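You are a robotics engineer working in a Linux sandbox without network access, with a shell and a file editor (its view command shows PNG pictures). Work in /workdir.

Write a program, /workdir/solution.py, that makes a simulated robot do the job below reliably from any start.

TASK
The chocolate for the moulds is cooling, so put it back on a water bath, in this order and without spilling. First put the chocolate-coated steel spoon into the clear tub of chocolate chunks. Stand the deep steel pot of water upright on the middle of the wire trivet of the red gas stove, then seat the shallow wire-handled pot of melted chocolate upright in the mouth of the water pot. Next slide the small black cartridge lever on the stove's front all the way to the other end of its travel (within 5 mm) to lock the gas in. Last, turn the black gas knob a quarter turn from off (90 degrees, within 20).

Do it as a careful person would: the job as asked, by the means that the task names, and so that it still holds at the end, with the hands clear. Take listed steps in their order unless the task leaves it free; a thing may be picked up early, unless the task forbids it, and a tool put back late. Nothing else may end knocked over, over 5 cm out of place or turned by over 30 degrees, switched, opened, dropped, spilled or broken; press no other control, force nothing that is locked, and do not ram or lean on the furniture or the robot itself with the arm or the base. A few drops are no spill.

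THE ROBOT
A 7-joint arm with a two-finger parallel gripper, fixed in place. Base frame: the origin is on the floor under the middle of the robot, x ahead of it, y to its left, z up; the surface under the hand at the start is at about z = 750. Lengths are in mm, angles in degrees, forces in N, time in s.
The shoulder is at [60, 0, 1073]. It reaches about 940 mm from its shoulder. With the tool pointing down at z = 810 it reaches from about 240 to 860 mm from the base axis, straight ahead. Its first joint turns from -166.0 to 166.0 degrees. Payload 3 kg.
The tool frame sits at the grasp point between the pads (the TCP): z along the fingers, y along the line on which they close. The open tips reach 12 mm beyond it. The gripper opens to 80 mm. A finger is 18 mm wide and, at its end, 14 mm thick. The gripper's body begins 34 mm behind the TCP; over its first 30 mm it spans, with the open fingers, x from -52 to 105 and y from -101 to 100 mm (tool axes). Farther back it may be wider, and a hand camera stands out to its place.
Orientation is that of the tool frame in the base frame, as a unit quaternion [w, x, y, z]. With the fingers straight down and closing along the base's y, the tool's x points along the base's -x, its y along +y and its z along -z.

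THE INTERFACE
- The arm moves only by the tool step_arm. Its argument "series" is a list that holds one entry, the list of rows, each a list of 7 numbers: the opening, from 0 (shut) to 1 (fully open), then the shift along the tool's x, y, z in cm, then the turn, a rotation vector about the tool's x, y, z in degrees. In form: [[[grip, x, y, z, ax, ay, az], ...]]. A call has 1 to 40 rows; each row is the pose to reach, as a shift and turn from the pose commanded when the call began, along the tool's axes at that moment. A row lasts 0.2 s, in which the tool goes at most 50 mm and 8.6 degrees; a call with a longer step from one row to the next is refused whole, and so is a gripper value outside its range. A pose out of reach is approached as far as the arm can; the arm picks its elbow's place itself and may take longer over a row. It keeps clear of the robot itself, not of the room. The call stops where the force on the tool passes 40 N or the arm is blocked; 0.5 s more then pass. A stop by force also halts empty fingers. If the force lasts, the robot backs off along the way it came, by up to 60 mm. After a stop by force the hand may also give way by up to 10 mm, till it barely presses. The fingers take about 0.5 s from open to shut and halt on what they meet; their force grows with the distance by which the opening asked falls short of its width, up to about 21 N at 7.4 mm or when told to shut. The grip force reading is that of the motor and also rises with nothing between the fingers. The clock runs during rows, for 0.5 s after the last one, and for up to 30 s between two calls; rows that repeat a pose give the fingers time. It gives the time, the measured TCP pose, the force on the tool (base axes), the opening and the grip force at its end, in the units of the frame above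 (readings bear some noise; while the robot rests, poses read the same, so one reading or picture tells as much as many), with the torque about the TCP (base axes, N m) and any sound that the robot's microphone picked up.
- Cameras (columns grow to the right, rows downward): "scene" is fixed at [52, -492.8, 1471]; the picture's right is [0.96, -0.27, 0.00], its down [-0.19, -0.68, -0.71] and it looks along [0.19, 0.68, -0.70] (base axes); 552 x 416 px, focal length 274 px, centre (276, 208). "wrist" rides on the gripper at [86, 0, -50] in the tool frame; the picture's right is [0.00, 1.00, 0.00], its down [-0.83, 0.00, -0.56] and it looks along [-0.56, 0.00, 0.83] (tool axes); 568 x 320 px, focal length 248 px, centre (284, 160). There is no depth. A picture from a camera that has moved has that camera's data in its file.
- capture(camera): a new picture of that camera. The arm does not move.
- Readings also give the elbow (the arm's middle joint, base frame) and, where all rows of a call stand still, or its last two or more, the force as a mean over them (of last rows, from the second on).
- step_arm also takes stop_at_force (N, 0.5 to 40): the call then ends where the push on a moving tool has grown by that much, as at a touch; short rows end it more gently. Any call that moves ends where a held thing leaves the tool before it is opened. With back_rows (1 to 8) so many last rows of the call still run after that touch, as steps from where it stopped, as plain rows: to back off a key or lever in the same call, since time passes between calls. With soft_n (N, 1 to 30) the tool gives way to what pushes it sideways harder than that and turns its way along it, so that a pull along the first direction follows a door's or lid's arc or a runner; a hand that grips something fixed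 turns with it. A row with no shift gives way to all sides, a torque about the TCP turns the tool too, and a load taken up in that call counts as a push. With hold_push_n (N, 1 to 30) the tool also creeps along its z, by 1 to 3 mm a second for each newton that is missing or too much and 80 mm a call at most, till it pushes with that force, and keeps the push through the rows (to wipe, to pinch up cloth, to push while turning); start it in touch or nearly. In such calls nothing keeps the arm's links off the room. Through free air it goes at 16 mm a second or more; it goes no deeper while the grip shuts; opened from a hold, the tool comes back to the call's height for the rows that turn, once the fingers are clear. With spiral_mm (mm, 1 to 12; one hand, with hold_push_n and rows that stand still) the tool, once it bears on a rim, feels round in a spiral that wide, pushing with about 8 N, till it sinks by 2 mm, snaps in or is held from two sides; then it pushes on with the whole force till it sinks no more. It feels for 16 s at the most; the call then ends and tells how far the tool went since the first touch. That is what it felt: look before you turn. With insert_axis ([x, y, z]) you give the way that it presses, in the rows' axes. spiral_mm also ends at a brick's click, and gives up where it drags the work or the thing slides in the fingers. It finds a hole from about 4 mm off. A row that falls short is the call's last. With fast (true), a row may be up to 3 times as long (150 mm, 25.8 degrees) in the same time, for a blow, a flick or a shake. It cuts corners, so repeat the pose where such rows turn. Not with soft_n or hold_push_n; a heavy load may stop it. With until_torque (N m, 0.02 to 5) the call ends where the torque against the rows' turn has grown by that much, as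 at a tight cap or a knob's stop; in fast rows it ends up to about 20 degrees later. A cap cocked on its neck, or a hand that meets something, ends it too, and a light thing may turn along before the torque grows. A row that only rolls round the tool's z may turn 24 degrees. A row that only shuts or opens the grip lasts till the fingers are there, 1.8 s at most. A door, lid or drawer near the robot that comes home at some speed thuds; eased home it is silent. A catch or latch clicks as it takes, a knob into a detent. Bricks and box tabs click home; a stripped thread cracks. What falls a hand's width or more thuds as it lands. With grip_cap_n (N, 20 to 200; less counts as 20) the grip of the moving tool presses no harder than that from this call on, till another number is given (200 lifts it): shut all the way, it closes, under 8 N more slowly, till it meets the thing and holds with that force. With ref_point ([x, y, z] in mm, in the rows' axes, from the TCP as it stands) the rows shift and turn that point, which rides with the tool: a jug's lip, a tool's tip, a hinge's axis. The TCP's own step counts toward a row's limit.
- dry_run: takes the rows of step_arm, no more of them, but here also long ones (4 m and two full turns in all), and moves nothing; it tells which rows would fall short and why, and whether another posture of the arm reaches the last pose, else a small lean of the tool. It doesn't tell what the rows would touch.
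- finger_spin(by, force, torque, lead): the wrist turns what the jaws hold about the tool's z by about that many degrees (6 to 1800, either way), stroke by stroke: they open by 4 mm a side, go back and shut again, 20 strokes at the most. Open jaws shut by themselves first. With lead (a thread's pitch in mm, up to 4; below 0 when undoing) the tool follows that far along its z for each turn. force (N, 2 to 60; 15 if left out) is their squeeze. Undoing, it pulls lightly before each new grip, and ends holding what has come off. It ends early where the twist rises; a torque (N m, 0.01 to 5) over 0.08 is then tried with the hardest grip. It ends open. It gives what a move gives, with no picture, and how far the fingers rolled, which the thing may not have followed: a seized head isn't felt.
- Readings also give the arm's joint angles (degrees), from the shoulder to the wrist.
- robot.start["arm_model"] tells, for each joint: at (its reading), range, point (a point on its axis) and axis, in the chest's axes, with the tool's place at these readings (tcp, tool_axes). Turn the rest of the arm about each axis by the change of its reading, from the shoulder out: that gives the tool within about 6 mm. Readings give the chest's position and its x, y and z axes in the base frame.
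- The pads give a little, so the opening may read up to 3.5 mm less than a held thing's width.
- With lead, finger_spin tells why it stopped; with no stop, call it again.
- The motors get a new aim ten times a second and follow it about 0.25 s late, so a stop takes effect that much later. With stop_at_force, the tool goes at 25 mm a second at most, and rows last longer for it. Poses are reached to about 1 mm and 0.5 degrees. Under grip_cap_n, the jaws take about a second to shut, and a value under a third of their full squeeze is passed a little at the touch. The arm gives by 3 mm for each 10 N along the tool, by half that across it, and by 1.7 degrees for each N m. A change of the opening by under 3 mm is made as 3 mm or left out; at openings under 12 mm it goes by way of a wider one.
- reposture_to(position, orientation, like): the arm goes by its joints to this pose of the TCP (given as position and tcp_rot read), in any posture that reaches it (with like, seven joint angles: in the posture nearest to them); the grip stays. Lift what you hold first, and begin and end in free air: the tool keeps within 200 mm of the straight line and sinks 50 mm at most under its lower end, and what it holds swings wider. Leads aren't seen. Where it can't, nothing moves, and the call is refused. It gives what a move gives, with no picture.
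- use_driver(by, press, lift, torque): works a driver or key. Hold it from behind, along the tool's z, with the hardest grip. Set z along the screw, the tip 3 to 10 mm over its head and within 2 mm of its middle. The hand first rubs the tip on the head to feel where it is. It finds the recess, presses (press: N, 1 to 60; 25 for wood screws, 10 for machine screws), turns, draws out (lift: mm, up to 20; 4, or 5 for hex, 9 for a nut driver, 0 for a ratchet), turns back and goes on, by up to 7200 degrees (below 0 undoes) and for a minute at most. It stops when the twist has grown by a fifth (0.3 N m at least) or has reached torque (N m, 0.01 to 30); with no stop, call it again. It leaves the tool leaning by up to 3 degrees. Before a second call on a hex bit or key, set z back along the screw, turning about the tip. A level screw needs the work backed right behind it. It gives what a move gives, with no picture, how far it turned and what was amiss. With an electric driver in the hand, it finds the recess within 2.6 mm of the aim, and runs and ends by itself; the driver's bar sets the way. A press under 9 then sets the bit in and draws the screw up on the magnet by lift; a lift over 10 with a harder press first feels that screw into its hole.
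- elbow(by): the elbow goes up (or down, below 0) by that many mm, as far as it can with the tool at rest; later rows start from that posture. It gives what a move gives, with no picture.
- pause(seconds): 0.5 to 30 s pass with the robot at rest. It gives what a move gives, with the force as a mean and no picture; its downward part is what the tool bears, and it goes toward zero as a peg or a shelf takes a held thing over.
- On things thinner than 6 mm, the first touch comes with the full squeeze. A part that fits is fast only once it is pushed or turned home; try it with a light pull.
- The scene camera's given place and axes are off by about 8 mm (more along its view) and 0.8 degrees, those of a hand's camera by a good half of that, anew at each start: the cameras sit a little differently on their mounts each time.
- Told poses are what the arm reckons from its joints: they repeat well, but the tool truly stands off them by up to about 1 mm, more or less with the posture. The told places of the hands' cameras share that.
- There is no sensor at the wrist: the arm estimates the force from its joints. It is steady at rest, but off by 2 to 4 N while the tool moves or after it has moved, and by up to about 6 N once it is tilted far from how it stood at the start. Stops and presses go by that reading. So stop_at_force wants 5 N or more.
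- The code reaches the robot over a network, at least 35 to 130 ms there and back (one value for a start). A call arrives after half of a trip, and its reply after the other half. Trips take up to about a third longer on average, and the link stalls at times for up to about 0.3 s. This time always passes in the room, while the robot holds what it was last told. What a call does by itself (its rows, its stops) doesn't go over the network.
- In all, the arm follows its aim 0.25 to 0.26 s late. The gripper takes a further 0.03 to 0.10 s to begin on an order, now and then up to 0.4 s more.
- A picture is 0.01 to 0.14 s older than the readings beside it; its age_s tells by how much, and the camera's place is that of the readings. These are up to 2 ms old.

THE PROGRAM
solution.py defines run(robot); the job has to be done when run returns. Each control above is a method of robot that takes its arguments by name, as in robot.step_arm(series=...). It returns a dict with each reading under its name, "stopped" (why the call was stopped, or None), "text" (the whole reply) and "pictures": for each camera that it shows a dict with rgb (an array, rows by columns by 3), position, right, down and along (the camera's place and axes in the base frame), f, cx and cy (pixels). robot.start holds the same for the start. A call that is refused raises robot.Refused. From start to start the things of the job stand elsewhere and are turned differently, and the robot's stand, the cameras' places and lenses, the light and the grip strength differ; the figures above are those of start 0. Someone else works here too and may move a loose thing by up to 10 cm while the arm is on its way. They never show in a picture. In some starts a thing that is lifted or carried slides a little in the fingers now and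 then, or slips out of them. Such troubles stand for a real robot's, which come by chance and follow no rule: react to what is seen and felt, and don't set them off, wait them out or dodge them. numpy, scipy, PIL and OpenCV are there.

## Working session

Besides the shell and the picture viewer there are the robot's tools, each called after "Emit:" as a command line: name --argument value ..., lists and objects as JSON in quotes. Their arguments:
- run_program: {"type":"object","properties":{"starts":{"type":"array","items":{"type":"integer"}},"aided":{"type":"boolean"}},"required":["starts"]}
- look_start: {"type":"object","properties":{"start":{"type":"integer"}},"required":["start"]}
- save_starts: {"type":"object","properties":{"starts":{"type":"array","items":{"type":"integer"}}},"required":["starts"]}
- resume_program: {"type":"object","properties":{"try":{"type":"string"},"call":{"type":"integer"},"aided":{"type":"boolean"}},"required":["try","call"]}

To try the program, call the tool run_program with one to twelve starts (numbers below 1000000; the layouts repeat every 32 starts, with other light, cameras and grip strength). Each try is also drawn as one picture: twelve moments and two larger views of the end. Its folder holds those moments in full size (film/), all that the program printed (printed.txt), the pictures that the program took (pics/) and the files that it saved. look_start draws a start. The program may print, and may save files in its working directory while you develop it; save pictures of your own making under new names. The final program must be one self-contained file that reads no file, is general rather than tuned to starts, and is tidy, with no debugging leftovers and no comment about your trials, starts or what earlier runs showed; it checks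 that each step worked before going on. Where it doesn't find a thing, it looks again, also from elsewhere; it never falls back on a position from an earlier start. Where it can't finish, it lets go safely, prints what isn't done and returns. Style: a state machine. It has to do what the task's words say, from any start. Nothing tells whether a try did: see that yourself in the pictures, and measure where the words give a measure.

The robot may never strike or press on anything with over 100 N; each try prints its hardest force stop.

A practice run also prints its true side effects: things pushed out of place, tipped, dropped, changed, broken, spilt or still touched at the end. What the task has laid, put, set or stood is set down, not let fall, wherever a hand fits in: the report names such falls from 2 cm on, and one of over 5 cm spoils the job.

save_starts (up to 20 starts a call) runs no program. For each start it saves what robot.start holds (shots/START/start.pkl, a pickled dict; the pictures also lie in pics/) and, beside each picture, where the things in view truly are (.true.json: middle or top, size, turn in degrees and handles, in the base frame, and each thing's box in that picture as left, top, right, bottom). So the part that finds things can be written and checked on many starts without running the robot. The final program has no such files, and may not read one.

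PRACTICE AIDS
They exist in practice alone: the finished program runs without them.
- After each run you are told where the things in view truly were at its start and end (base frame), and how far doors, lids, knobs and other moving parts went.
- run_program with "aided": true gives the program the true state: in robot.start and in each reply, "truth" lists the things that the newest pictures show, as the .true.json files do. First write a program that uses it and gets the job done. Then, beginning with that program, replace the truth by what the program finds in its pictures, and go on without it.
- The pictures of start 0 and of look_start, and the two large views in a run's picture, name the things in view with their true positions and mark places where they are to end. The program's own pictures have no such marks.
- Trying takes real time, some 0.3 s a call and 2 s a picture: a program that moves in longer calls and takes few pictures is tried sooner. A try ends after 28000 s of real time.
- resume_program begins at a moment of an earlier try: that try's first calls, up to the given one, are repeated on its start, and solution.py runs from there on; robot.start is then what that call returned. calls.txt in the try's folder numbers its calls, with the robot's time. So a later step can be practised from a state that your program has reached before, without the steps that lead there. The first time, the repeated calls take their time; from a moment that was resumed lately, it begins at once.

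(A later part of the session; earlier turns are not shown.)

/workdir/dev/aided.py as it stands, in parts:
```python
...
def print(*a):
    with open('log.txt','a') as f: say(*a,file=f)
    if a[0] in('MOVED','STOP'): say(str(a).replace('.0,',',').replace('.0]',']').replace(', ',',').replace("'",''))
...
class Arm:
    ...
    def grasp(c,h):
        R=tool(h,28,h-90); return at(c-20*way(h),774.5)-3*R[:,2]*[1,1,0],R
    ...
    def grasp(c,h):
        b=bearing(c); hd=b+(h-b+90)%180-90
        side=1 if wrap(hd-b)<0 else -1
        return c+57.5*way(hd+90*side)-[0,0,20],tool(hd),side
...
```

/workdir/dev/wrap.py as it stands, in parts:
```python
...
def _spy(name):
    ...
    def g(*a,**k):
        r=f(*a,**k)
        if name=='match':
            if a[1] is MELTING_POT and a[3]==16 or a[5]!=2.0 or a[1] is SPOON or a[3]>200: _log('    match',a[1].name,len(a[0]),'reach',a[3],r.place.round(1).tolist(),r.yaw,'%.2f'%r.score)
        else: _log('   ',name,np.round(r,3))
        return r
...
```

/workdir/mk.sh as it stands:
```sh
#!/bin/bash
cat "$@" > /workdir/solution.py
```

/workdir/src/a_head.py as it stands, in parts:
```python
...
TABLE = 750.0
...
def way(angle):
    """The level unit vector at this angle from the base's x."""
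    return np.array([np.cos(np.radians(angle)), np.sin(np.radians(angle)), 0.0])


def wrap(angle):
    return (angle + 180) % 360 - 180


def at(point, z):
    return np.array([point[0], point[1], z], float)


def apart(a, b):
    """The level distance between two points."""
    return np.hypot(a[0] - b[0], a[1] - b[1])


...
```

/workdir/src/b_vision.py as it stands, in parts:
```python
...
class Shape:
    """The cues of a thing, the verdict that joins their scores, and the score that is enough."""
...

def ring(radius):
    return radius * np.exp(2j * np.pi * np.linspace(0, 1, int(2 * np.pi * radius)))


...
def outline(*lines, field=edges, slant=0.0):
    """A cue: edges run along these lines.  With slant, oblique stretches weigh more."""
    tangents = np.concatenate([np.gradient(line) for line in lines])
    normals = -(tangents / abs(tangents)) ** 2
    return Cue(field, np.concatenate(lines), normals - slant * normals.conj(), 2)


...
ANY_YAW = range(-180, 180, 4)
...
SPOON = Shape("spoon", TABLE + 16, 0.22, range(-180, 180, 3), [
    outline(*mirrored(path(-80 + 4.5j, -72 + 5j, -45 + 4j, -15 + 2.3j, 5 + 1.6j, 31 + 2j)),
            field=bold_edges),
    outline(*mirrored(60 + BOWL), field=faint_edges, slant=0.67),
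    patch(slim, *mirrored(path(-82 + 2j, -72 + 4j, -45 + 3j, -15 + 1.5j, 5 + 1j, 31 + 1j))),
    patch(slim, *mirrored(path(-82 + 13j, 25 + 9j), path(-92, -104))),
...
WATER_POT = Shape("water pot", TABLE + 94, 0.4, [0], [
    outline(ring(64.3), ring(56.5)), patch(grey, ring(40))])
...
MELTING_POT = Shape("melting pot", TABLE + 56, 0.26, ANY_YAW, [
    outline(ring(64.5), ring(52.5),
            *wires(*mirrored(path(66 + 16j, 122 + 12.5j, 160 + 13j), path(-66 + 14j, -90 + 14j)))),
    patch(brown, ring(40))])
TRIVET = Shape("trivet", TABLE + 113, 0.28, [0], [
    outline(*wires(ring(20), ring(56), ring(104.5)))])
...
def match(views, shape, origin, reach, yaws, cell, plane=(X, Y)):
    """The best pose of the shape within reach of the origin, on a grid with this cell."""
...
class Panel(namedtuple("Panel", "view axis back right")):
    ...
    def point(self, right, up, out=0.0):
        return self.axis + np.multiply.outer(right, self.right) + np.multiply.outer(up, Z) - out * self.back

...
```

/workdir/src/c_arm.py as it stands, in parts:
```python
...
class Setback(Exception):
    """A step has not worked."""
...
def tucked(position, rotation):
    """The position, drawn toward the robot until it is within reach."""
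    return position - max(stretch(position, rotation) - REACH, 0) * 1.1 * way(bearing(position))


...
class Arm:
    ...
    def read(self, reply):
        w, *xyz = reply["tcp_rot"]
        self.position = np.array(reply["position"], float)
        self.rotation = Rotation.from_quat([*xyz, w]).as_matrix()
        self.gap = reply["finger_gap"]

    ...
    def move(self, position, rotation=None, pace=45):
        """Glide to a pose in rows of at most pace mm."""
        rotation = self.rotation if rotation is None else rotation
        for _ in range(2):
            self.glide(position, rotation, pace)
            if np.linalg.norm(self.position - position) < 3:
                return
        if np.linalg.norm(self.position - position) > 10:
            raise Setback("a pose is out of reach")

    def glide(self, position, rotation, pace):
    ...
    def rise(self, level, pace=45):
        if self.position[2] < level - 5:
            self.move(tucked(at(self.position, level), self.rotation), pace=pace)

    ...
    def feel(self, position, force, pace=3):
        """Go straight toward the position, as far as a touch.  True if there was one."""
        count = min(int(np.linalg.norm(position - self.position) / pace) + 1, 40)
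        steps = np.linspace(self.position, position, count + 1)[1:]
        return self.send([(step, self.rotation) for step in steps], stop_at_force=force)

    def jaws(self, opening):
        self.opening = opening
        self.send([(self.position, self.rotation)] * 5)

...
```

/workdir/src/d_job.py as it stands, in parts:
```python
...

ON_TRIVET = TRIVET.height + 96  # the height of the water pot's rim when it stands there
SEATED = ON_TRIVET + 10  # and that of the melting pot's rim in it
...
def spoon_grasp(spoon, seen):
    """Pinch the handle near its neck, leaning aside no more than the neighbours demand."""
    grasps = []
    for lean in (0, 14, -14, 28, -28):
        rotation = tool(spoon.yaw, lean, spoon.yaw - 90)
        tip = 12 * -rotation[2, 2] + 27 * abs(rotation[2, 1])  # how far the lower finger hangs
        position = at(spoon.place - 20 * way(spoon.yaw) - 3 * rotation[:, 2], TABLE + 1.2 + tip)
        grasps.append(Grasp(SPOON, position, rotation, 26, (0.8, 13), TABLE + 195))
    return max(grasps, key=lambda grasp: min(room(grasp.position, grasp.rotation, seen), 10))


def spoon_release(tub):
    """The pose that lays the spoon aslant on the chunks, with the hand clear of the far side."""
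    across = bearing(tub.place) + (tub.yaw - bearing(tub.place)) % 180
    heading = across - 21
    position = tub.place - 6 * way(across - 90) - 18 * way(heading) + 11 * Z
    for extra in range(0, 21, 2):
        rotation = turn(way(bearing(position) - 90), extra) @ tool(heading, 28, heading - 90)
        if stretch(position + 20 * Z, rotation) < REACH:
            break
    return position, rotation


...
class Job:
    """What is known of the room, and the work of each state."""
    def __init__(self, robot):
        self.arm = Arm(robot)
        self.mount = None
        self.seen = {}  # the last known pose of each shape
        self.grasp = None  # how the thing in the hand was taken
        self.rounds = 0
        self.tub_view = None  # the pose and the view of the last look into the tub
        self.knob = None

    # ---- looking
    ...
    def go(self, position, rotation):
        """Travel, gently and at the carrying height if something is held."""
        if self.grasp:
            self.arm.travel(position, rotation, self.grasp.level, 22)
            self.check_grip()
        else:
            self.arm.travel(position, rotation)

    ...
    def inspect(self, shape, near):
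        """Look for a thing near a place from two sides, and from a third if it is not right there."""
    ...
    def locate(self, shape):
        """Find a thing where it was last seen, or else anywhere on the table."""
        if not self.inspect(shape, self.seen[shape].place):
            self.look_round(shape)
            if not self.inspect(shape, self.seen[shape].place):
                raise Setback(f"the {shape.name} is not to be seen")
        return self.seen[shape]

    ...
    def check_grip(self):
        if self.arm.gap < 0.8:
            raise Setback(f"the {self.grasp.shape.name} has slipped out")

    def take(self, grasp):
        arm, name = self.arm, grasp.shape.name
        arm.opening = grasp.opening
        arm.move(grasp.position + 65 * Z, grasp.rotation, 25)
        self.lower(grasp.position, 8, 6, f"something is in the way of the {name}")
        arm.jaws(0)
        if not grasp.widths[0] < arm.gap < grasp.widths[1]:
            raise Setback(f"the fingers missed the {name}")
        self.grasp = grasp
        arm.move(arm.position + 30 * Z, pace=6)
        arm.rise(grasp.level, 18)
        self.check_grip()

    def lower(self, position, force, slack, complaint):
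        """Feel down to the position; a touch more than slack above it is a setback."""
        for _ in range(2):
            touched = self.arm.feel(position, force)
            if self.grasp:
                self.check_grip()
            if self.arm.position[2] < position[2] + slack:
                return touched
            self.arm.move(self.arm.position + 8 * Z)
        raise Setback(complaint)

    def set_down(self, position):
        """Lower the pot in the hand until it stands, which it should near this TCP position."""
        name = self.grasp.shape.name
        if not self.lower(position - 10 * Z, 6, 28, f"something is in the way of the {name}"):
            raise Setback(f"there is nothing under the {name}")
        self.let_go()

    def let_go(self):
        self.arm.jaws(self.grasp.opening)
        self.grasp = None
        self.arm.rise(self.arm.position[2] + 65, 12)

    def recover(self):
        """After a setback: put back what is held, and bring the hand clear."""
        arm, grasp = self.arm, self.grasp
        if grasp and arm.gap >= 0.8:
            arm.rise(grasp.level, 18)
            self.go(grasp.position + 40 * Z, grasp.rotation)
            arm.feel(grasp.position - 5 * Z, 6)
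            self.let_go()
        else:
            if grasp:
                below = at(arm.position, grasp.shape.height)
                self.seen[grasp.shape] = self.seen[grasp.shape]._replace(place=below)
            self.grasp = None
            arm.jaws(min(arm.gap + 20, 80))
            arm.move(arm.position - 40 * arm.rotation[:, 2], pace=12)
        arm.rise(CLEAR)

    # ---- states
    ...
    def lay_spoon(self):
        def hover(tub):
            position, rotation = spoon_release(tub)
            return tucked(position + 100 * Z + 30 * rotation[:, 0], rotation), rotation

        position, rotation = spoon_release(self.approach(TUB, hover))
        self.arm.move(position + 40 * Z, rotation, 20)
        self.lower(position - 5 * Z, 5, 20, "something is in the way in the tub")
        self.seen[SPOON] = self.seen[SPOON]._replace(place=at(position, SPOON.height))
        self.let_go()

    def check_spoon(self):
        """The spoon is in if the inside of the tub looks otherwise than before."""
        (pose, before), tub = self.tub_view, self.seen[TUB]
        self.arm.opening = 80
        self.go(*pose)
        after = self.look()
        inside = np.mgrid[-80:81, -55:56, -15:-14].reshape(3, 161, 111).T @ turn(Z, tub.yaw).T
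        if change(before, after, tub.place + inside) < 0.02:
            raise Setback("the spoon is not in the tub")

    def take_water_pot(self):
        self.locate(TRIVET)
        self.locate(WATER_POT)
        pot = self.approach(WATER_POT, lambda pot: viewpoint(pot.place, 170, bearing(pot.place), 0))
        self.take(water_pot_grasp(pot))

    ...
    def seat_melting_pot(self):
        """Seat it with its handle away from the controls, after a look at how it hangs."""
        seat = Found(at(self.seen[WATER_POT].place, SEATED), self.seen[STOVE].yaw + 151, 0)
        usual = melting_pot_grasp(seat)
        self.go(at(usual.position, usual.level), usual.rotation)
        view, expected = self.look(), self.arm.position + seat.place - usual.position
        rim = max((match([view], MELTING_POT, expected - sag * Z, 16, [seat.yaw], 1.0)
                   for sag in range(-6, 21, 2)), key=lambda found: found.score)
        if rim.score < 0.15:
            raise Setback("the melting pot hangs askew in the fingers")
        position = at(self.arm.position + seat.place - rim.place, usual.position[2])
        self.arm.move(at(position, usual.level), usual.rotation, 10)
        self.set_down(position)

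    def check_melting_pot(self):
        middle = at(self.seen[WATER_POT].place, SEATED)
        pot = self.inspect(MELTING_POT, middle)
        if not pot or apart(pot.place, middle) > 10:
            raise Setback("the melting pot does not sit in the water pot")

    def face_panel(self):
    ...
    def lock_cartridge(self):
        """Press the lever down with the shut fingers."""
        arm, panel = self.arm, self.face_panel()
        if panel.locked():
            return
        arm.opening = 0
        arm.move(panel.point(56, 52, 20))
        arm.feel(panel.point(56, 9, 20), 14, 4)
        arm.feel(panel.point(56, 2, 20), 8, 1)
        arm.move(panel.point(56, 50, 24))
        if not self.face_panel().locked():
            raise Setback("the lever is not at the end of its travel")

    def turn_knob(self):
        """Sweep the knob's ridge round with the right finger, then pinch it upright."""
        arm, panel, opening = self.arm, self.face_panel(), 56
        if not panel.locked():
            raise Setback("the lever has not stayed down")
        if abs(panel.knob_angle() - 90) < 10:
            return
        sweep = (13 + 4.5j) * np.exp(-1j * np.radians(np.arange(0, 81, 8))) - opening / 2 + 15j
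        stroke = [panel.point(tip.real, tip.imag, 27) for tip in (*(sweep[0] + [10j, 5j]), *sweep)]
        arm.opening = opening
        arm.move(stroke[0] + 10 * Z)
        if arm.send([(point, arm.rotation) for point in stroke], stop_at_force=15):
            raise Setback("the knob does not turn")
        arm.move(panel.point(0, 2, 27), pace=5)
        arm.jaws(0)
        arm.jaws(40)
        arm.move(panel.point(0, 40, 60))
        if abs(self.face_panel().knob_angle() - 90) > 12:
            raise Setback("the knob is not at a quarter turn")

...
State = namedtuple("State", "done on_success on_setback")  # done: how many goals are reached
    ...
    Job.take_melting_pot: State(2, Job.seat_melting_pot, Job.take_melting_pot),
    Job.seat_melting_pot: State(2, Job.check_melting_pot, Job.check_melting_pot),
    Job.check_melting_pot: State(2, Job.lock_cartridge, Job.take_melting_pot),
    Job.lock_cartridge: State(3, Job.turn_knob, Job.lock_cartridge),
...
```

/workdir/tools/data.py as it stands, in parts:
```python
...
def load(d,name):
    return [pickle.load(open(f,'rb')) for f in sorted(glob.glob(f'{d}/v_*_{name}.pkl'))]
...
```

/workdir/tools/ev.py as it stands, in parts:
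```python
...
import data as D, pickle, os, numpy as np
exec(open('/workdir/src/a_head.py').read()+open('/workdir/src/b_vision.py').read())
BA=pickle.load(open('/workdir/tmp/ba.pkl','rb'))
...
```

```bash
cd /workdir && python3 - <<'E'
s=open('src/b_vision.py').read()
s=s.replace('''def ring(radius):
    return radius * np.exp(2j * np.pi * np.linspace(0, 1, int(2 * np.pi * radius)))
''','''def ring(radius, half=180):
    """A circle, or its arc within half degrees of the x axis."""
    return radius * np.exp(1j * np.radians(np.linspace(-half, half, int(radius * half / 28.6))))
''')
s=s.replace('''TRIVET = Shape(''','''HELD_RIM = Shape("melting pot's rim", TABLE + 56, 0.4, ANY_YAW, [
    outline(ring(53.5, 110), ring(55, 110), field=faint_edges)])
TRIVET = Shape(''')
open('src/b_vision.py','w').write(s)

s=open('src/c_arm.py').read()
s=s.replace('''        for _ in range(2):
            self.glide(position, rotation, pace)
            if np.linalg.norm(self.position - position) < 3:
                return
        if np.linalg.norm(self.position - position) > 10:
            raise Setback("a pose is out of reach")
''','''        for allowed in (3, 8):
            self.glide(position, rotation, pace)
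            twist = np.degrees(Rotation.from_matrix(self.rotation.T @ rotation).magnitude())
            if max(np.linalg.norm(self.position - position), twist) < allowed:
                return
        raise Setback("a pose is out of reach")
''')
open('src/c_arm.py','w').write(s)

s=open('src/d_job.py').read()
s=s.replace('''    heading = across - 21
    position = tub.place - 6 * way(across - 90) - 18 * way(heading) + 11 * Z''','''    heading = across - 28
    position = tub.place - 3 * way(across - 90) - 19 * way(heading) + 11 * Z''')
s=s.replace('self.lower(grasp.position, 8, 6, f"something is in the way of the {name}")','self.lower(grasp.position, 8, 9, name)')
s=s.replace('''    def lower(self, position, force, slack, complaint):''','''    def lower(self, position, force, slack, name):''').replace('raise Setback(complaint)','raise Setback(f"something is in the way of the {name}")')
s=s.replace('''        if not self.lower(position - 10 * Z, 6, 28, f"something is in the way of the {name}"):''','''        if not self.lower(position - 10 * Z, 6, 28, name):''')
s=s.replace('''        self.lower(position - 5 * Z, 5, 20, "something is in the way in the tub")''','''        self.lower(position - 6 * Z, 5, 21, SPOON.name)''')
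s=s.replace('''    def let_go(self):
        self.arm.jaws(self.grasp.opening)
''','''    def let_go(self):
        self.arm.jaws(14 if self.grasp.shape is SPOON else self.grasp.opening)
''')
s=s.replace('''        if grasp and arm.gap >= 0.8:
            arm.rise(grasp.level, 18)
            self.go(grasp.position + 40 * Z, grasp.rotation)
            arm.feel(grasp.position - 5 * Z, 6)
''','''        if grasp:
            arm.jaws(0)
        if grasp and arm.gap > EMPTY:
            if apart(arm.position, grasp.position) > 5:
                arm.rise(grasp.level, 18)
                self.go(grasp.position + 40 * Z, grasp.rotation)
            arm.feel(grasp.position - 5 * Z, 6)
''')
s=s.replace('arm.move(arm.position - 40 * arm.rotation[:, 2], pace=12)','arm.move(tucked(arm.position - 40 * arm.rotation[:, 2], arm.rotation), pace=12)')
s=s.replace('self.arm.gap < 0.8','self.arm.gap < EMPTY').replace('(0.8, 13)','(EMPTY, 13)')
s=s.replace('''ON_TRIVET = TRIVET''','''EMPTY = 0.8  # shut fingers that read less than this hold nothing
ON_TRIVET = TRIVET''',1)
s=s.replace('tub.place + inside) < 0.02','tub.place + inside) < 0.04')
s=s.replace('''        self.locate(TRIVET)
''','''        if self.seen[WATER_POT].place[2] < TRIVET.height:
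            self.locate(TRIVET)
''')
s=s.replace('match([view], MELTING_POT, expected - sag * Z, 16, [seat.yaw], 1.0)','match([view], HELD_RIM, expected - sag * Z, 16, [seat.yaw], 1.0)').replace('range(-6, 21, 2)','range(-8, 21, 2)').replace('rim.score < 0.15','rim.score < HELD_RIM.enough')
s=s.replace('''    def check_melting_pot(self):
        middle = at(self.seen[WATER_POT].place, SEATED)
        pot = self.inspect(MELTING_POT, middle)
        if not pot or apart(pot.place, middle) > 10:
            raise Setback("the melting pot does not sit in the water pot")
''','''    def spot_melting_pot(self):
        if not self.inspect(MELTING_POT, at(self.seen[WATER_POT].place, SEATED)):
            raise Setback("the melting pot is not on the water pot")

    def check_melting_pot(self):
        if apart(self.seen[MELTING_POT].place, self.seen[WATER_POT].place) > 10:
            raise Setback("the melting pot does not sit in the mouth of the water pot")
''')
s=s.replace('''    Job.seat_melting_pot: State(2, Job.check_melting_pot, Job.check_melting_pot),
''','''    Job.seat_melting_pot: State(2, Job.spot_melting_pot, Job.spot_melting_pot),
    Job.spot_melting_pot: State(2, Job.check_melting_pot, Job.check_water_pot),
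''')
s=s.replace('''        arm.opening = 0
        arm.move(panel.point(56, 52, 20))''','''        arm.jaws(0)
        arm.move(panel.point(56, 52, 20), pace=15)''')
s=s.replace('''        arm.move(stroke[0] + 10 * Z)''','''        arm.move(stroke[0] + 10 * Z, pace=15)''').replace('arm.move(panel.point(56, 50, 24))','arm.move(panel.point(56, 50, 24), pace=15)').replace('arm.move(panel.point(0, 40, 60))','arm.move(panel.point(0, 40, 60), pace=15)')
s=s.replace('''        self.knob = None
''','')
open('src/d_job.py','w').write(s)
w=open('dev/wrap.py').read()
w=w.replace("if a[1] is MELTING_POT and a[3]==16 or a[5]!=2.0 or a[1] is SPOON or a[3]>200:","if (a[5]!=2.0 or a[1] is SPOON or a[3]>200) and (a[1] is not HELD_RIM or r.score>.55):")
open('dev/wrap.py','w').write(w)
E
./mk.sh src/*.py dev/wrap.py && python3 -c "import solution"
```

```text
(no output)
```

Emit:
run_program --starts '[2026,2027,2042,2043,2044,2045]' --aided true

```text
start 2026: the program ran to its end; ended at 182 s after 91 calls; force stops 0; side effects: none; picture: runs/017_start2026/film.png
truly, at the start (base frame, mm): dessert spoon middle [678.0, -151.0, 764.0], turned -89.0 degrees; chocolate chunk tub middle [894.0, 95.0, 794.0], turned -85.0 degrees; steel water pot middle [303.0, -172.0, 797.0], turned -4.0 degrees; stove trivet top [856.0, -249.0, 865.0], turned -90.0 degrees; melting pot middle [639.0, 142.0, 784.0], turned -100.0 degrees; water bath top [302.0, -191.0, 790.0], turned 18.0 degrees; cartridge lever middle [719.0, -413.0, 818.0], slid to 0.0 (shut 0.0, open 34.0); gas knob middle [719.0, -357.0, 798.0], turned to 0.0 degrees (shut 0.0, open 170.0)
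truly, at the end (base frame, mm): dessert spoon middle [678.0, -151.0, 764.0], turned -89.0 degrees; chocolate chunk tub middle [894.0, 95.0, 794.0], turned -85.0 degrees; steel water pot middle [303.0, -172.0, 797.0], turned -4.0 degrees; stove trivet top [856.0, -249.0, 865.0], turned -90.0 degrees; melting pot middle [639.0, 142.0, 784.0], turned -100.0 degrees; water bath top [302.0, -191.0, 790.0], turned 18.0 degrees; cartridge lever middle [719.0, -413.0, 818.0], slid to 0.0 (shut 0.0, open 34.0); gas knob middle [719.0, -357.0, 798.0], turned to 0.0 degrees (shut 0.0, open 170.0); wire trivet middle [862.0, -241.0, 853.0], turned -90.0 degrees; portable gas stove middle [860.0, -278.0, 806.0], turned -91.0 degrees; cartridge cover middle [866.0, -410.0, 832.0], turned to -0.0 degrees (shut 0.0, open 100.0); gas cartridge middle [874.0, -400.0, 802.0], turned -91.0 degrees; chopping board middle [658.0, -325.0, 754.0], turned -93.0 degrees; filled mould middle [639.0, -25.0, 753.0], turned 2.0 degrees; long chocolate shard middle [914.0, 77.0, 822.0], turned -82.0 degrees; chocolate slab middle [864.0, 101.0, 816.0], turned -85.0 degrees
truly, parts that move: cartridge lever slides from 0 (shut) to 34 (open) mm: 0 at the start, 0 to 0 on the way, 0 at the end; gas knob turns from 0 (shut) to 170 (open) degrees: 0 at the start, 0 to 0 on the way, 0 at the end; cartridge cover turns from 0 (shut) to 100 (open) degrees: -0 at the start, -0 to -0 on the way, -0 at the end
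survey: a pose is out of reach
survey: a pose is out of reach
survey: a pose is out of reach
survey: a pose is out of reach
survey: a pose is out of reach
Not done: the spoon in the tub, the water pot on the trivet, the melting pot in the water pot, the cartridge locked, the gas knob turned, the hand drawn back.

start 2027: the program ran to its end; ended at 240 s after 112 calls; force stops 0; side effects: none; picture: runs/017_start2027/film.png
truly, at the start (base frame, mm): dessert spoon middle [628.0, 99.0, 764.0], turned -89.0 degrees; chocolate chunk tub middle [844.0, 345.0, 794.0], turned -85.0 degrees; steel water pot middle [318.0, -218.0, 797.0], turned 79.0 degrees; stove trivet top [806.0, 1.0, 865.0], turned -90.0 degrees; melting pot middle [589.0, 392.0, 784.0], turned -100.0 degrees; water bath top [336.0, -221.0, 790.0], turned 101.0 degrees; cartridge lever middle [669.0, -163.0, 818.0], slid to 0.0 (shut 0.0, open 34.0); gas knob middle [669.0, -107.0, 798.0], turned to 0.0 degrees (shut 0.0, open 170.0); chopping board middle [608.0, -75.0, 754.0], turned -93.0 degrees; filled mould middle [589.0, 225.0, 753.0], turned 2.0 degrees
truly, at the end (base frame, mm): dessert spoon middle [840.0, 350.0, 825.0], turned -96.0 degrees; chocolate chunk tub middle [844.0, 345.0, 794.0], turned -85.0 degrees; steel water pot middle [810.0, 20.0, 912.0], turned 3.0 degrees; stove trivet top [806.0, 1.0, 865.0], turned -90.0 degrees; melting pot middle [776.0, 21.0, 947.0], turned -121.0 degrees; cartridge lever middle [669.0, -163.0, 784.0], slid to 33.8 (shut 0.0, open 34.0); gas knob middle [669.0, -107.0, 798.0], turned to 89.7 degrees (shut 0.0, open 170.0); chopping board middle [608.0, -75.0, 754.0], turned -93.0 degrees; cartridge cover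 middle [816.0, -160.0, 832.0], turned to -0.0 degrees (shut 0.0, open 100.0); foil wrapper middle [668.0, -327.0, 751.0], its own corners [[619.0, -319.0, 751.0], [647.0, -372.0, 751.0], [717.0, -335.0, 750.0], [689.0, -282.0, 751.0]], 100% lying open; wire trivet middle [812.0, 9.0, 853.0], turned -90.0 degrees; foil wrapper middle [671.0, -333.0, 751.0], its own corners [[621.0, -337.0, 751.0], [660.0, -382.0, 751.0], [721.0, -330.0, 751.0], [681.0, -284.0, 751.0]], 100% lying open; foil wrapper middle [674.0, -335.0, 751.0], its own corners [[624.0, -333.0, 751.0], [658.0, -382.0, 751.0], [724.0, -338.0, 751.0], [690.0, -288.0, 751.0]], 100% lying open; portable gas stove middle [810.0, -27.0, 806.0], turned -91.0 degrees; gas cartridge middle [824.0, -150.0, 803.0], turned 89.0 degrees; label sheet middle [703.0, -366.0, 750.0], its own corners [[501.0, -222.0, 750.0], [507.0, -519.0, 751.0], [905.0, -510.0, 750.0], [899.0, -214.0, 750.0]], 100% lying open
truly, parts that move: cartridge lever slides from 0 (shut) to 34 (open) mm: 0 at the start, 0 to 33.8 on the way, 33.8 at the end; gas knob turns from 0 (shut) to 170 (open) degrees: 0 at the start, 0 to 89.7 on the way, 89.7 at the end; cartridge cover turns from 0 (shut) to 100 (open) degrees: -0 at the start, -0 to -0 on the way, -0 at the end
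Done.

start 2042: the program ran to its end; ended at 284 s after 134 calls; force stops 0; side effects: spilled 10 ml or g; something was spilt; picture: runs/017_start2042/film.png
truly, at the start (base frame, mm): dessert spoon middle [628.0, -201.0, 764.0], turned -89.0 degrees; chocolate chunk tub middle [844.0, 46.0, 794.0], turned -84.0 degrees; steel water pot middle [354.0, -462.0, 797.0], turned 34.0 degrees; stove trivet top [806.0, -299.0, 865.0], turned -90.0 degrees; melting pot middle [588.0, 93.0, 784.0], turned -100.0 degrees; water bath top [364.0, -478.0, 790.0], turned 56.0 degrees; cartridge lever middle [669.0, -463.0, 818.0], slid to 0.0 (shut 0.0, open 34.0); gas knob middle [669.0, -407.0, 798.0], turned to 0.0 degrees (shut 0.0, open 170.0); chopping board middle [608.0, -375.0, 754.0], turned -93.0 degrees
truly, at the end (base frame, mm): dessert spoon middle [841.0, 48.0, 825.0], turned -97.0 degrees; chocolate chunk tub middle [844.0, 46.0, 794.0], turned -85.0 degrees; steel water pot middle [822.0, -284.0, 912.0], turned -23.0 degrees; stove trivet top [806.0, -299.0, 865.0], turned -90.0 degrees; melting pot middle [782.0, -281.0, 946.0], turned -121.0 degrees; cartridge lever middle [669.0, -463.0, 784.0], slid to 34.0 (shut 0.0, open 34.0); gas knob middle [669.0, -407.0, 798.0], turned to 89.6 degrees (shut 0.0, open 170.0); chopping board middle [608.0, -375.0, 754.0], turned -93.0 degrees; cartridge cover middle [816.0, -460.0, 832.0], turned to -0.0 degrees (shut 0.0, open 100.0); wire trivet middle [812.0, -290.0, 853.0], turned -90.0 degrees; foil wrapper middle [668.0, -627.0, 751.0], its own corners [[619.0, -619.0, 751.0], [647.0, -672.0, 751.0], [717.0, -635.0, 750.0], [689.0, -582.0, 751.0]], 100% lying open; foil wrapper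 middle [671.0, -633.0, 751.0], its own corners [[621.0, -637.0, 751.0], [661.0, -682.0, 751.0], [721.0, -629.0, 751.0], [681.0, -584.0, 751.0]], 100% lying open; foil wrapper middle [674.0, -635.0, 751.0], its own corners [[624.0, -633.0, 751.0], [658.0, -682.0, 751.0], [724.0, -637.0, 751.0], [690.0, -588.0, 751.0]], 100% lying open; portable gas stove middle [810.0, -327.0, 806.0], turned -91.0 degrees; gas cartridge middle [824.0, -450.0, 803.0], turned -91.0 degrees; label sheet middle [703.0, -666.0, 750.0], its own corners [[501.0, -522.0, 750.0], [507.0, -819.0, 751.0], [905.0, -810.0, 750.0], [899.0, -513.0, 750.0]], 100% lying open
truly, parts that move: cartridge lever slides from 0 (shut) to 34 (open) mm: 0 at the start, 0 to 34 on the way, 34 at the end; gas knob turns from 0 (shut) to 170 (open) degrees: 0 at the start, 0 to 89.6 on the way, 89.6 at the end; cartridge cover turns from 0 (shut) to 100 (open) degrees: -0 at the start, -0 to -0 on the way, -0 at the end
take_water_pot: a move was stopped: stopped in row 7: the held thing left the tool; the commanded pose is now the measured one
Done.

start 2043: the program ran to its end; ended at 251 s after 114 calls; force stops 0; side effects: none; picture: runs/017_start2043/film.png
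truly, at the start (base frame, mm): dessert spoon middle [678.0, -151.0, 764.0], turned -89.0 degrees; chocolate chunk tub middle [894.0, 96.0, 794.0], turned -84.0 degrees; steel water pot middle [328.0, -190.0, 797.0], turned -23.0 degrees; stove trivet top [856.0, -249.0, 865.0], turned -90.0 degrees; melting pot middle [638.0, 143.0, 784.0], turned -100.0 degrees; water bath top [321.0, -207.0, 790.0], turned -1.0 degrees; cartridge lever middle [719.0, -413.0, 818.0], slid to 0.0 (shut 0.0, open 34.0); gas knob middle [719.0, -357.0, 798.0], turned to 0.0 degrees (shut 0.0, open 170.0); glossy mould middle [671.0, 313.0, 753.0], turned -83.0 degrees
truly, at the end (base frame, mm): dessert spoon middle [894.0, 99.0, 825.0], turned -100.0 degrees; chocolate chunk tub middle [894.0, 96.0, 794.0], turned -85.0 degrees; steel water pot middle [859.0, -265.0, 912.0], turned 159.0 degrees; stove trivet top [856.0, -249.0, 865.0], turned -90.0 degrees; melting pot middle [833.0, -227.0, 946.0], turned -121.0 degrees; cartridge lever middle [719.0, -413.0, 784.0], slid to 34.0 (shut 0.0, open 34.0); gas knob middle [719.0, -357.0, 798.0], turned to 90.2 degrees (shut 0.0, open 170.0); chopping board middle [658.0, -325.0, 754.0], turned -93.0 degrees; cartridge cover middle [867.0, -410.0, 832.0], turned to -0.0 degrees (shut 0.0, open 100.0); wire trivet middle [862.0, -240.0, 853.0], turned -90.0 degrees; foil wrapper middle [718.0, -577.0, 751.0], its own corners [[669.0, -569.0, 751.0], [697.0, -622.0, 751.0], [767.0, -585.0, 750.0], [739.0, -532.0, 751.0]], 100% lying open; foil wrapper middle [721.0, -583.0, 751.0], its own corners [[671.0, -587.0, 751.0], [711.0, -632.0, 751.0], [771.0, -579.0, 751.0], [731.0, -534.0, 751.0]], 100% lying open; foil wrapper middle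 [724.0, -585.0, 751.0], its own corners [[674.0, -583.0, 751.0], [708.0, -632.0, 751.0], [774.0, -587.0, 751.0], [740.0, -538.0, 751.0]], 100% lying open; portable gas stove middle [860.0, -277.0, 806.0], turned -91.0 degrees; gas cartridge middle [874.0, -400.0, 803.0], turned -91.0 degrees; label sheet middle [753.0, -616.0, 750.0], its own corners [[551.0, -472.0, 750.0], [557.0, -769.0, 751.0], [955.0, -760.0, 750.0], [949.0, -463.0, 750.0]], 100% lying open
truly, parts that move: cartridge lever slides from 0 (shut) to 34 (open) mm: 0 at the start, 0 to 34 on the way, 34 at the end; gas knob turns from 0 (shut) to 170 (open) degrees: 0 at the start, 0 to 90.2 on the way, 90.2 at the end; cartridge cover turns from 0 (shut) to 100 (open) degrees: -0 at the start, -0 to -0 on the way, -0 at the end
Done.

start 2044: the program ran to its end; ended at 292 s after 190 calls; force stops 0; side effects: none; picture: runs/017_start2044/film.png
truly, at the start (base frame, mm): dessert spoon middle [628.0, 49.0, 764.0], turned -89.0 degrees; chocolate chunk tub middle [844.0, 295.0, 794.0], turned -85.0 degrees; steel water pot middle [330.0, -138.0, 797.0], turned -31.0 degrees; stove trivet top [806.0, -49.0, 865.0], turned -90.0 degrees; melting pot middle [589.0, 342.0, 784.0], turned -100.0 degrees; water bath top [320.0, -154.0, 790.0], turned -9.0 degrees; cartridge lever middle [669.0, -213.0, 818.0], slid to 0.0 (shut 0.0, open 34.0); gas knob middle [669.0, -157.0, 798.0], turned to 0.0 degrees (shut 0.0, open 170.0)
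truly, at the end (base frame, mm): dessert spoon middle [843.0, 299.0, 825.0], turned -98.0 degrees; chocolate chunk tub middle [844.0, 295.0, 794.0], turned -85.0 degrees; steel water pot middle [330.0, -138.0, 797.0], turned -31.0 degrees; stove trivet top [806.0, -49.0, 865.0], turned -90.0 degrees; melting pot middle [589.0, 342.0, 784.0], turned -100.0 degrees; water bath top [320.0, -154.0, 790.0], turned -9.0 degrees; cartridge lever middle [669.0, -213.0, 818.0], slid to 0.0 (shut 0.0, open 34.0); gas knob middle [669.0, -157.0, 798.0], turned to 0.0 degrees (shut 0.0, open 170.0); chopping board middle [608.0, -125.0, 754.0], turned -93.0 degrees
truly, parts that move: cartridge lever slides from 0 (shut) to 34 (open) mm: 0 at the start, 0 to 0 on the way, 0 at the end; gas knob turns from 0 (shut) to 170 (open) degrees: 0 at the start, 0 to 0 on the way, 0 at the end; cartridge cover turns from 0 (shut) to 100 (open) degrees: -0 at the start, -0 to -0 on the way, -0 at the end
take_water_pot: the water pot is not where it seemed to be
take_water_pot: the water pot is not where it seemed to be
take_water_pot: the water pot is not where it seemed to be
take_water_pot: the water pot is not where it seemed to be
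take_water_pot: the water pot is not where it seemed to be
Not done: the water pot on the trivet, the melting pot in the water pot, the cartridge locked, the gas knob turned, the hand drawn back.

start 2045: the program ran to its end; ended at 328 s after 158 calls; force stops 0; side effects: spilled 3 ml or g; something was spilt; picture: runs/017_start2045/film.png
truly, at the start (base frame, mm): dessert spoon middle [628.0, -201.0, 764.0], turned -89.0 degrees; chocolate chunk tub middle [844.0, 46.0, 794.0], turned -84.0 degrees; steel water pot middle [331.0, -393.0, 797.0], turned 46.0 degrees; stove trivet top [806.0, -299.0, 865.0], turned -90.0 degrees; melting pot middle [588.0, 93.0, 784.0], turned -100.0 degrees; water bath top [344.0, -406.0, 790.0], turned 68.0 degrees; cartridge lever middle [669.0, -463.0, 818.0], slid to 0.0 (shut 0.0, open 34.0); gas knob middle [669.0, -407.0, 798.0], turned to 0.0 degrees (shut 0.0, open 170.0); filled mould middle [589.0, -75.0, 753.0], turned 2.0 degrees
truly, at the end (base frame, mm): dessert spoon middle [839.0, 45.0, 825.0], turned -96.0 degrees; chocolate chunk tub middle [844.0, 46.0, 794.0], turned -85.0 degrees; steel water pot middle [816.0, -280.0, 912.0], turned -12.0 degrees; stove trivet top [806.0, -299.0, 865.0], turned -90.0 degrees; melting pot middle [779.0, -279.0, 946.0], turned -120.0 degrees; cartridge lever middle [669.0, -463.0, 784.0], slid to 34.0 (shut 0.0, open 34.0); gas knob middle [669.0, -407.0, 798.0], turned to 90.1 degrees (shut 0.0, open 170.0); chopping board middle [608.0, -375.0, 754.0], turned -93.0 degrees; cartridge cover middle [816.0, -460.0, 832.0], turned to -0.0 degrees (shut 0.0, open 100.0); foil wrapper middle [668.0, -627.0, 751.0], its own corners [[619.0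, -619.0, 751.0], [647.0, -672.0, 751.0], [717.0, -635.0, 750.0], [689.0, -582.0, 751.0]], 100% lying open; wire trivet middle [812.0, -290.0, 853.0], turned -90.0 degrees; foil wrapper middle [671.0, -633.0, 751.0], its own corners [[621.0, -637.0, 751.0], [661.0, -682.0, 751.0], [721.0, -629.0, 751.0], [681.0, -584.0, 751.0]], 100% lying open; foil wrapper middle [674.0, -635.0, 751.0], its own corners [[624.0, -633.0, 751.0], [658.0, -682.0, 751.0], [724.0, -637.0, 751.0], [690.0, -588.0, 751.0]], 100% lying open; portable gas stove middle [810.0, -327.0, 806.0], turned -91.0 degrees; label sheet middle [703.0, -666.0, 750.0], its own corners [[501.0, -522.0, 750.0], [507.0, -819.0, 751.0], [905.0, -810.0, 750.0], [899.0, -513.0, 750.0]], 100% lying open; filled mould middle [589.0, -75.0, 753.0], turned 2.0 degrees
truly, parts that move: cartridge lever slides from 0 (shut) to 34 (open) mm: 0 at the start, 0 to 34 on the way, 34 at the end; gas knob turns from 0 (shut) to 170 (open) degrees: 0 at the start, 0 to 90.1 on the way, 90.1 at the end; cartridge cover turns from 0 (shut) to 100 (open) degrees: -0 at the start, -0 to -0 on the way, -0 at the end
take_water_pot: a move was stopped: stopped in row 6: the held thing left the tool; the commanded pose is now the measured one
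take_water_pot: a move was stopped: stopped in row 6: the held thing left the tool; the commanded pose is now the measured one
Done.
```

```bash
cd /workdir && grep -B7 -m1 SETBACK runs/017_start2026/log.txt | cut -c1-150; echo; grep -B12 -m1 SETBACK runs/017_start2044/log.txt | cut -c1-150; echo; grep -B14 -A22 -m1 SETBACK runs/017_start2042/log.txt | cut -c1-220| sed 's/ q \[[^]]*\]//'; echo;  grep -B5 -A2 SETBACK runs/017_start2045/log.txt | cut -c1-220| sed 's/ q \[[^]]*\]//'; grep -h "handle" runs/017_start2045/log.txt
```

```text
    match melting pot 5 reach 650 [676,138,806] 168.0 0.36
    match water pot 5 reach 650 [302,-190,844] 0.0 0.56
  step 20  t 27.9 [813.1,-228.3,1014.4] f [0,0,0.6] gap 79.9 q [-164,-76,91,53,78,91,3]  
  step 2  t 28.8 [813,-227.4,984] f [-0.7,-0.9,0.4] gap 79.9 q [-162,-78,93,57,78,88,2]  
  pic 6
  step 11  t 30.6 [803.7,-250.6,984.9] f [-2.2,2.4,0.6] gap 79.9 q [-164,-78,92,58,81,89,-22]  
  step 6  t 31.6 [803,-252.1,984.9] f [0.2,2.2,-0.3] gap 79.9 q [-164,-78,92,58,80,89,-25]  
SETBACK a pose is out of reach

  pic 24
    match water pot 2 reach 8 [320,-154,844] 0.0 0.48
    match water pot's handle 2 reach 2 [319,-155,835] 60.0 0.46
  step 7  t 117.9 [311.4,-148.9,935.1] f [-1,0.4,-0.5] gap 79.5 q [-3,-39,-36,172,-30,45,21]  
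  pic 25
    match water pot 1 reach 8 [320,-156,844] 60.0 0.34
  step 7  t 119.9 [315.3,-146.2,1009.9] f [-0.7,0.7,-0.4] gap 79.5 q [-1,-38,-32,157,-12,71,34]  
  pic 26
  step 11  t 122.7 [310.1,-152.8,1009.1] f [1.1,0.5,0.4] gap 79.5 q [8,-39,-35,156,-25,76,1]  
  pic 27
    match water pot 2 reach 8 [321,-154,844] 0.0 0.48
    match water pot's handle 2 reach 2 [319,-156,835] 60.0 0.45
SETBACK the water pot is not where it seemed to be

  step 2  t 105.3 [362.6,-473,1009.2] f [-1.1,-0.2,1.2] gap 80.0  
  pic 17
  step 11  t 108.2 [356,-476.8,1009.9] f [-0.8,0.4,1] gap 80.0  
  pic 18
    match water pot 2 reach 8 [365,-480,844] 0.0 0.49
    match water pot's handle 2 reach 2 [364,-478,835] 124.0 0.29
  step 7  t 111.2 [359.8,-471.1,935.1] f [-0.1,0.1,1.1] gap 80.0  
  pic 19
    match water pot 1 reach 8 [363,-479,844] 124.0 0.55
  step 5  t 112.9 [410.6,-446.6,888.6] f [-0.5,1.1,0.7] gap 44.1  
  step 22 8 t 118.0 [410.9,-447.3,824.4] f [-0.2,1,0.9] gap 44.1  
  step 5  t 119.8 [410.3,-447.7,825.7] f [-2.7,2.2,3.9] gap 4.9  
  step 8  t 122.0 [410.8,-447.4,854] f [-1.2,0.3,-4.9] gap 4.3  ([357,-462,823],35,4)
  step 11  t 123.7 [410.5,-447.8,925.3] f [-0.4,0.4,-1] gap 0.0 stopped in row 7: the held thing left the tool; the commanded pose is  ([401,-433,797],34,0)
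SETBACK a move was stopped: stopped in row 7: the held thing left the tool; the commanded pose is now the measured one
  step 5  t 125.3 [410.7,-447.6,924.9] f [-0.8,0.9,-0.9] gap 0.0  ([401,-433,797],34,0)
  step 5  t 127.2 [410.7,-447.6,924.9] f [-0.8,0.8,-0.9] gap 20.0  
  step 6  t 129.0 [410.7,-447.8,965.2] f [-0.2,1.1,-1] gap 20.0  
  step 2  t 130.2 [410.2,-447.6,1015.3] f [-1.3,0.7,0.7] gap 20.0  
== take_water_pot
  step 15  t 133.8 [774.4,-263.2,1019.4] f [-0.9,-0.4,0.3] gap 79.8  
  pic 20
  step 11  t 136.7 [758.4,-301.3,1019.4] f [-1,0.6,0.2] gap 79.8  
  pic 21
    match trivet 2 reach 8 [813,-301,863] 0.0 0.47
  step 18  t 141.1 [408.4,-440.4,1015.1] f [-0.5,-0.5,1.1] gap 79.8  
  step 2  t 142.1 [408.7,-438.6,1009.2] f [-2,0.6,1.7] gap 79.8  
  pic 22
  step 11  t 145.1 [402,-442.4,1009.3] f [-1.3,0.3,-0.1] gap 79.8  
  pic 23
    match water pot 2 reach 8 [412.7,-450.6,844] 0.0 0.49
    match water pot's handle 2 reach 2 [410.7,-449.6,835] 124.0 0.30
  step 7  t 147.9 [406.5,-443.4,935] f [-1.5,0.3,0.3] gap 79.8  
  pic 24
    match water pot 1 reach 8 [410.7,-449.6,844] 124.0 0.58
  step 5  t 149.6 [363,-481.7,889.5] f [0.7,0.2,0.7] gap 43.8  
  step 22 8 t 154.6 [363.6,-481.9,823.7] f [-0.3,0,0.3] gap 43.8  

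  step 5  t 111.8 [303.9,-447.2,889.2] f [0.3,0.5,-0.2] gap 43.9  
  step 22 8 t 116.9 [304.1,-447.6,824.4] f [-0.1,0.4,0.8] gap 43.9  
  step 5  t 118.7 [304.4,-447.3,825.5] f [0.8,1,2.8] gap 5.1  
  step 8  t 120.9 [304.4,-447.2,854.2] f [-0.9,-0.3,-6.5] gap 4.4  ([327,-397,822],46,5)
  step 11  t 122.6 [304.6,-446.5,909.4] f [-0.2,1.2,-0.6] gap 0.0 stopped in row 6: the held thing left the tool; the commanded pose is  ([310,-414,797],46,0)
SETBACK a move was stopped: stopped in row 6: the held thing left the tool; the commanded pose is now the measured one
  step 5  t 124.2 [304.6,-446.5,909.4] f [-0.3,1,-0.6] gap 0.0  ([310,-414,797],46,0)
  step 5  t 126.0 [304.6,-446.5,909.4] f [-0.4,1,-0.7] gap 20.1  
--
  step 6  t 151.3 [284.3,-469.4,888.5] f [-0.7,1.1,-0.4] gap 43.9  
  step 22 8 t 156.4 [284.2,-469.1,824.1] f [-0.5,-0.3,-0.7] gap 43.9  
  step 5  t 158.2 [284.2,-468.7,825.3] f [1.1,0.7,1.1] gap 4.8  
  step 8  t 160.4 [283.6,-468.3,854.4] f [-0.4,0.3,-6.2] gap 4.4  ([306,-418,823],47,4)
  step 11  t 162.2 [283.7,-468.4,922.7] f [-0.1,0.9,-0.2] gap 0.0 stopped in row 6: the held thing left the tool; the commanded pose is  ([295,-427,797],47,0)
SETBACK a move was stopped: stopped in row 6: the held thing left the tool; the commanded pose is now the measured one
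  step 5  t 163.9 [283.5,-468.4,922.6] f [0,0.8,0] gap 0.0  ([295,-427,797],47,0)
  step 5  t 165.7 [283.5,-468.4,922.6] f [-0.1,0.7,0] gap 20.1  
    match water pot's handle 2 reach 2 [343,-405,835] 136.0 0.44
    match water pot's handle 3 reach 2 [322.6,-426.5,835] 136.0 0.42
    match water pot's handle 3 reach 2 [307.5,-440.4,835] 136.0 0.46
    match water pot's handle 2 reach 2 [811,-300,950] 80.0 0.40
```

```bash
cd /workdir && grep -n "step" runs/017_start2026/log.txt | head -8 | cut -c1-150; for d in runs/017* runs/014*; do grep -m1 "step" $d/log.txt | grep -o 'q \[.*\]'; done; grep -n -E " (11[0-9]|12[0-4])\.[0-9] s" runs/017_start2042/calls.txt | cut -c1-200; cat runs/017_start2042/printed.txt | head -5; ls runs/017_start2042/film; python3 - <<'E'
import pickle
for n in range(32):
    s=pickle.load(open(f'/workdir/shots/{n}/start.pkl','rb')); print(n,[round(x) for x in s['joint angles']],[round(x) for x in s['position']],end=' | ' if n%2==0 else '\n')
E
```

```text
2:  step 19  t 4.4 [340.2,75.8,1150] f [-1.6,-1.9,-1.4] gap 79.9 q [-53,-67,43,140,32,105,-43]  
4:  step 12  t 7.4 [298.4,-167.1,1149] f [-0.3,0.8,0.7] gap 79.9 q [-84,-54,34,142,23,96,-29]  
6:  step 8  t 9.6 [513.5,-210.9,1151] f [-1.6,1.2,0.4] gap 79.9 q [-101,-22,67,113,19,82,-16]  
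8:  step 8  t 11.8 [558.9,0.2,1149.4] f [-0.9,-1.1,-0.4] gap 79.9 q [-83,-29,70,113,25,85,-21]  
10:  step 8  t 14.0 [514,212.1,1150.8] f [-0.6,-1.1,-0.4] gap 79.9 q [-62,-35,71,112,31,88,-25]  
18:  step 20  t 27.9 [813.1,-228.3,1014.4] f [0,0,0.6] gap 79.9 q [-164,-76,91,53,78,91,3]  
19:  step 2  t 28.8 [813,-227.4,984] f [-0.7,-0.9,0.4] gap 79.9 q [-162,-78,93,57,78,88,2]  
21:  step 11  t 30.6 [803.7,-250.6,984.9] f [-2.2,2.4,0.6] gap 79.9 q [-164,-78,92,58,81,89,-22]  
q [-53,-67,43,140,32,105,-43]
q [14,-43,1,144,1,89,-1]
q [18,-43,-2,144,-1,89,2]
q [25,-43,-8,144,-4,89,6]
q [34,-44,-14,144,-8,90,10]
q [4,-43,8,144,5,89,-6]
q [14,-43,1,144,0,89,-1]
54:54 111.2 s step_arm
55:55 111.3 s capture
56:56 112.9 s step_arm
57:57 118.0 s step_arm
58:58 119.8 s step_arm
59:59 122.0 s step_arm
60:60 123.7 s step_arm
take_water_pot: a move was stopped: stopped in row 7: the held thing left the tool; the commanded pose is now the measured one
Done.
00_0s.png
01_29s.png
02_44s.png
03_66s.png
04_84s.png
05_104s.png
06_118s.png
07_141s.png
08_168s.png
09_201s.png
10_245s.png
11_284s.png
0 [24, -41, 1, 153, 1, 68, 24] [358, 141, 1089] | 1 [-30, -36, -6, 146, -4, 70, -33] [349, -214, 1113]
2 [14, -22, -42, 126, -15, 71, -20] [454, -256, 1130] | 3 [-7, -25, -28, 138, -13, 66, -27] [399, -259, 1098]
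4 [34, -20, 0, 134, 0, 66, 34] [427, 248, 1109] | 5 [19, -36, 2, 141, 1, 74, 20] [399, 132, 1146]
6 [8, -21, 1, 133, 0, 68, 9] [494, 70, 1122] | 7 [-2, -12, -2, 121, 0, 70, -4] [554, -37, 1142]
8 [20, -37, 1, 147, 1, 70, 20] [391, 127, 1115] | 9 [30, -37, 3, 141, 2, 76, 32] [357, 198, 1155]
10 [25, -14, 1, 127, 0, 67, 26] [486, 212, 1120] | 11 [32, -36, 2, 140, 1, 76, 34] [355, 206, 1159]
12 [29, -23, 1, 135, 0, 68, 30] [426, 216, 1122] | 13 [-2, -29, -48, 131, -23, 71, -38] [308, -374, 1116]
14 [-18, -32, -1, 150, -1, 62, -19] [406, -123, 1068] | 15 [4, -34, -44, 137, -24, 71, -26] [349, -306, 1106]
16 [-10, -19, -2, 135, -1, 64, -11] [495, -91, 1097] | 17 [9, -15, 0, 132, 0, 63, 9] [522, 72, 1093]
18 [-5, -40, -2, 143, -2, 76, -6] [400, -47, 1150] | 19 [2, -22, 1, 135, 0, 67, 3] [490, 23, 1118]
20 [-14, -34, -1, 150, 0, 64, -14] [409, -92, 1082] | 21 [11, -40, -1, 149, -1, 71, 10] [392, 55, 1113]
22 [-63, -18, -2, 135, -1, 63, -65] [244, -406, 1092] | 23 [36, -28, 0, 144, 0, 64, 36] [378, 233, 1090]
24 [-11, -33, -1, 147, 0, 66, -12] [421, -79, 1096] | 25 [-21, -29, -2, 134, -1, 75, -22] [427, -156, 1164]
26 [8, -28, -42, 129, -19, 73, -25] [397, -293, 1139] | 27 [-4, -21, -15, 141, -6, 60, -16] [462, -151, 1069]
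28 [-3, -38, -3, 144, -2, 74, -4] [410, -36, 1142] | 29 [-1, -17, -20, 126, -6, 70, -18] [492, -187, 1135]
30 [7, -29, -43, 132, -21, 71, -26] [382, -299, 1119] | 31 [-29, -39, -10, 144, -6, 74, -35] [321, -229, 1138]
```

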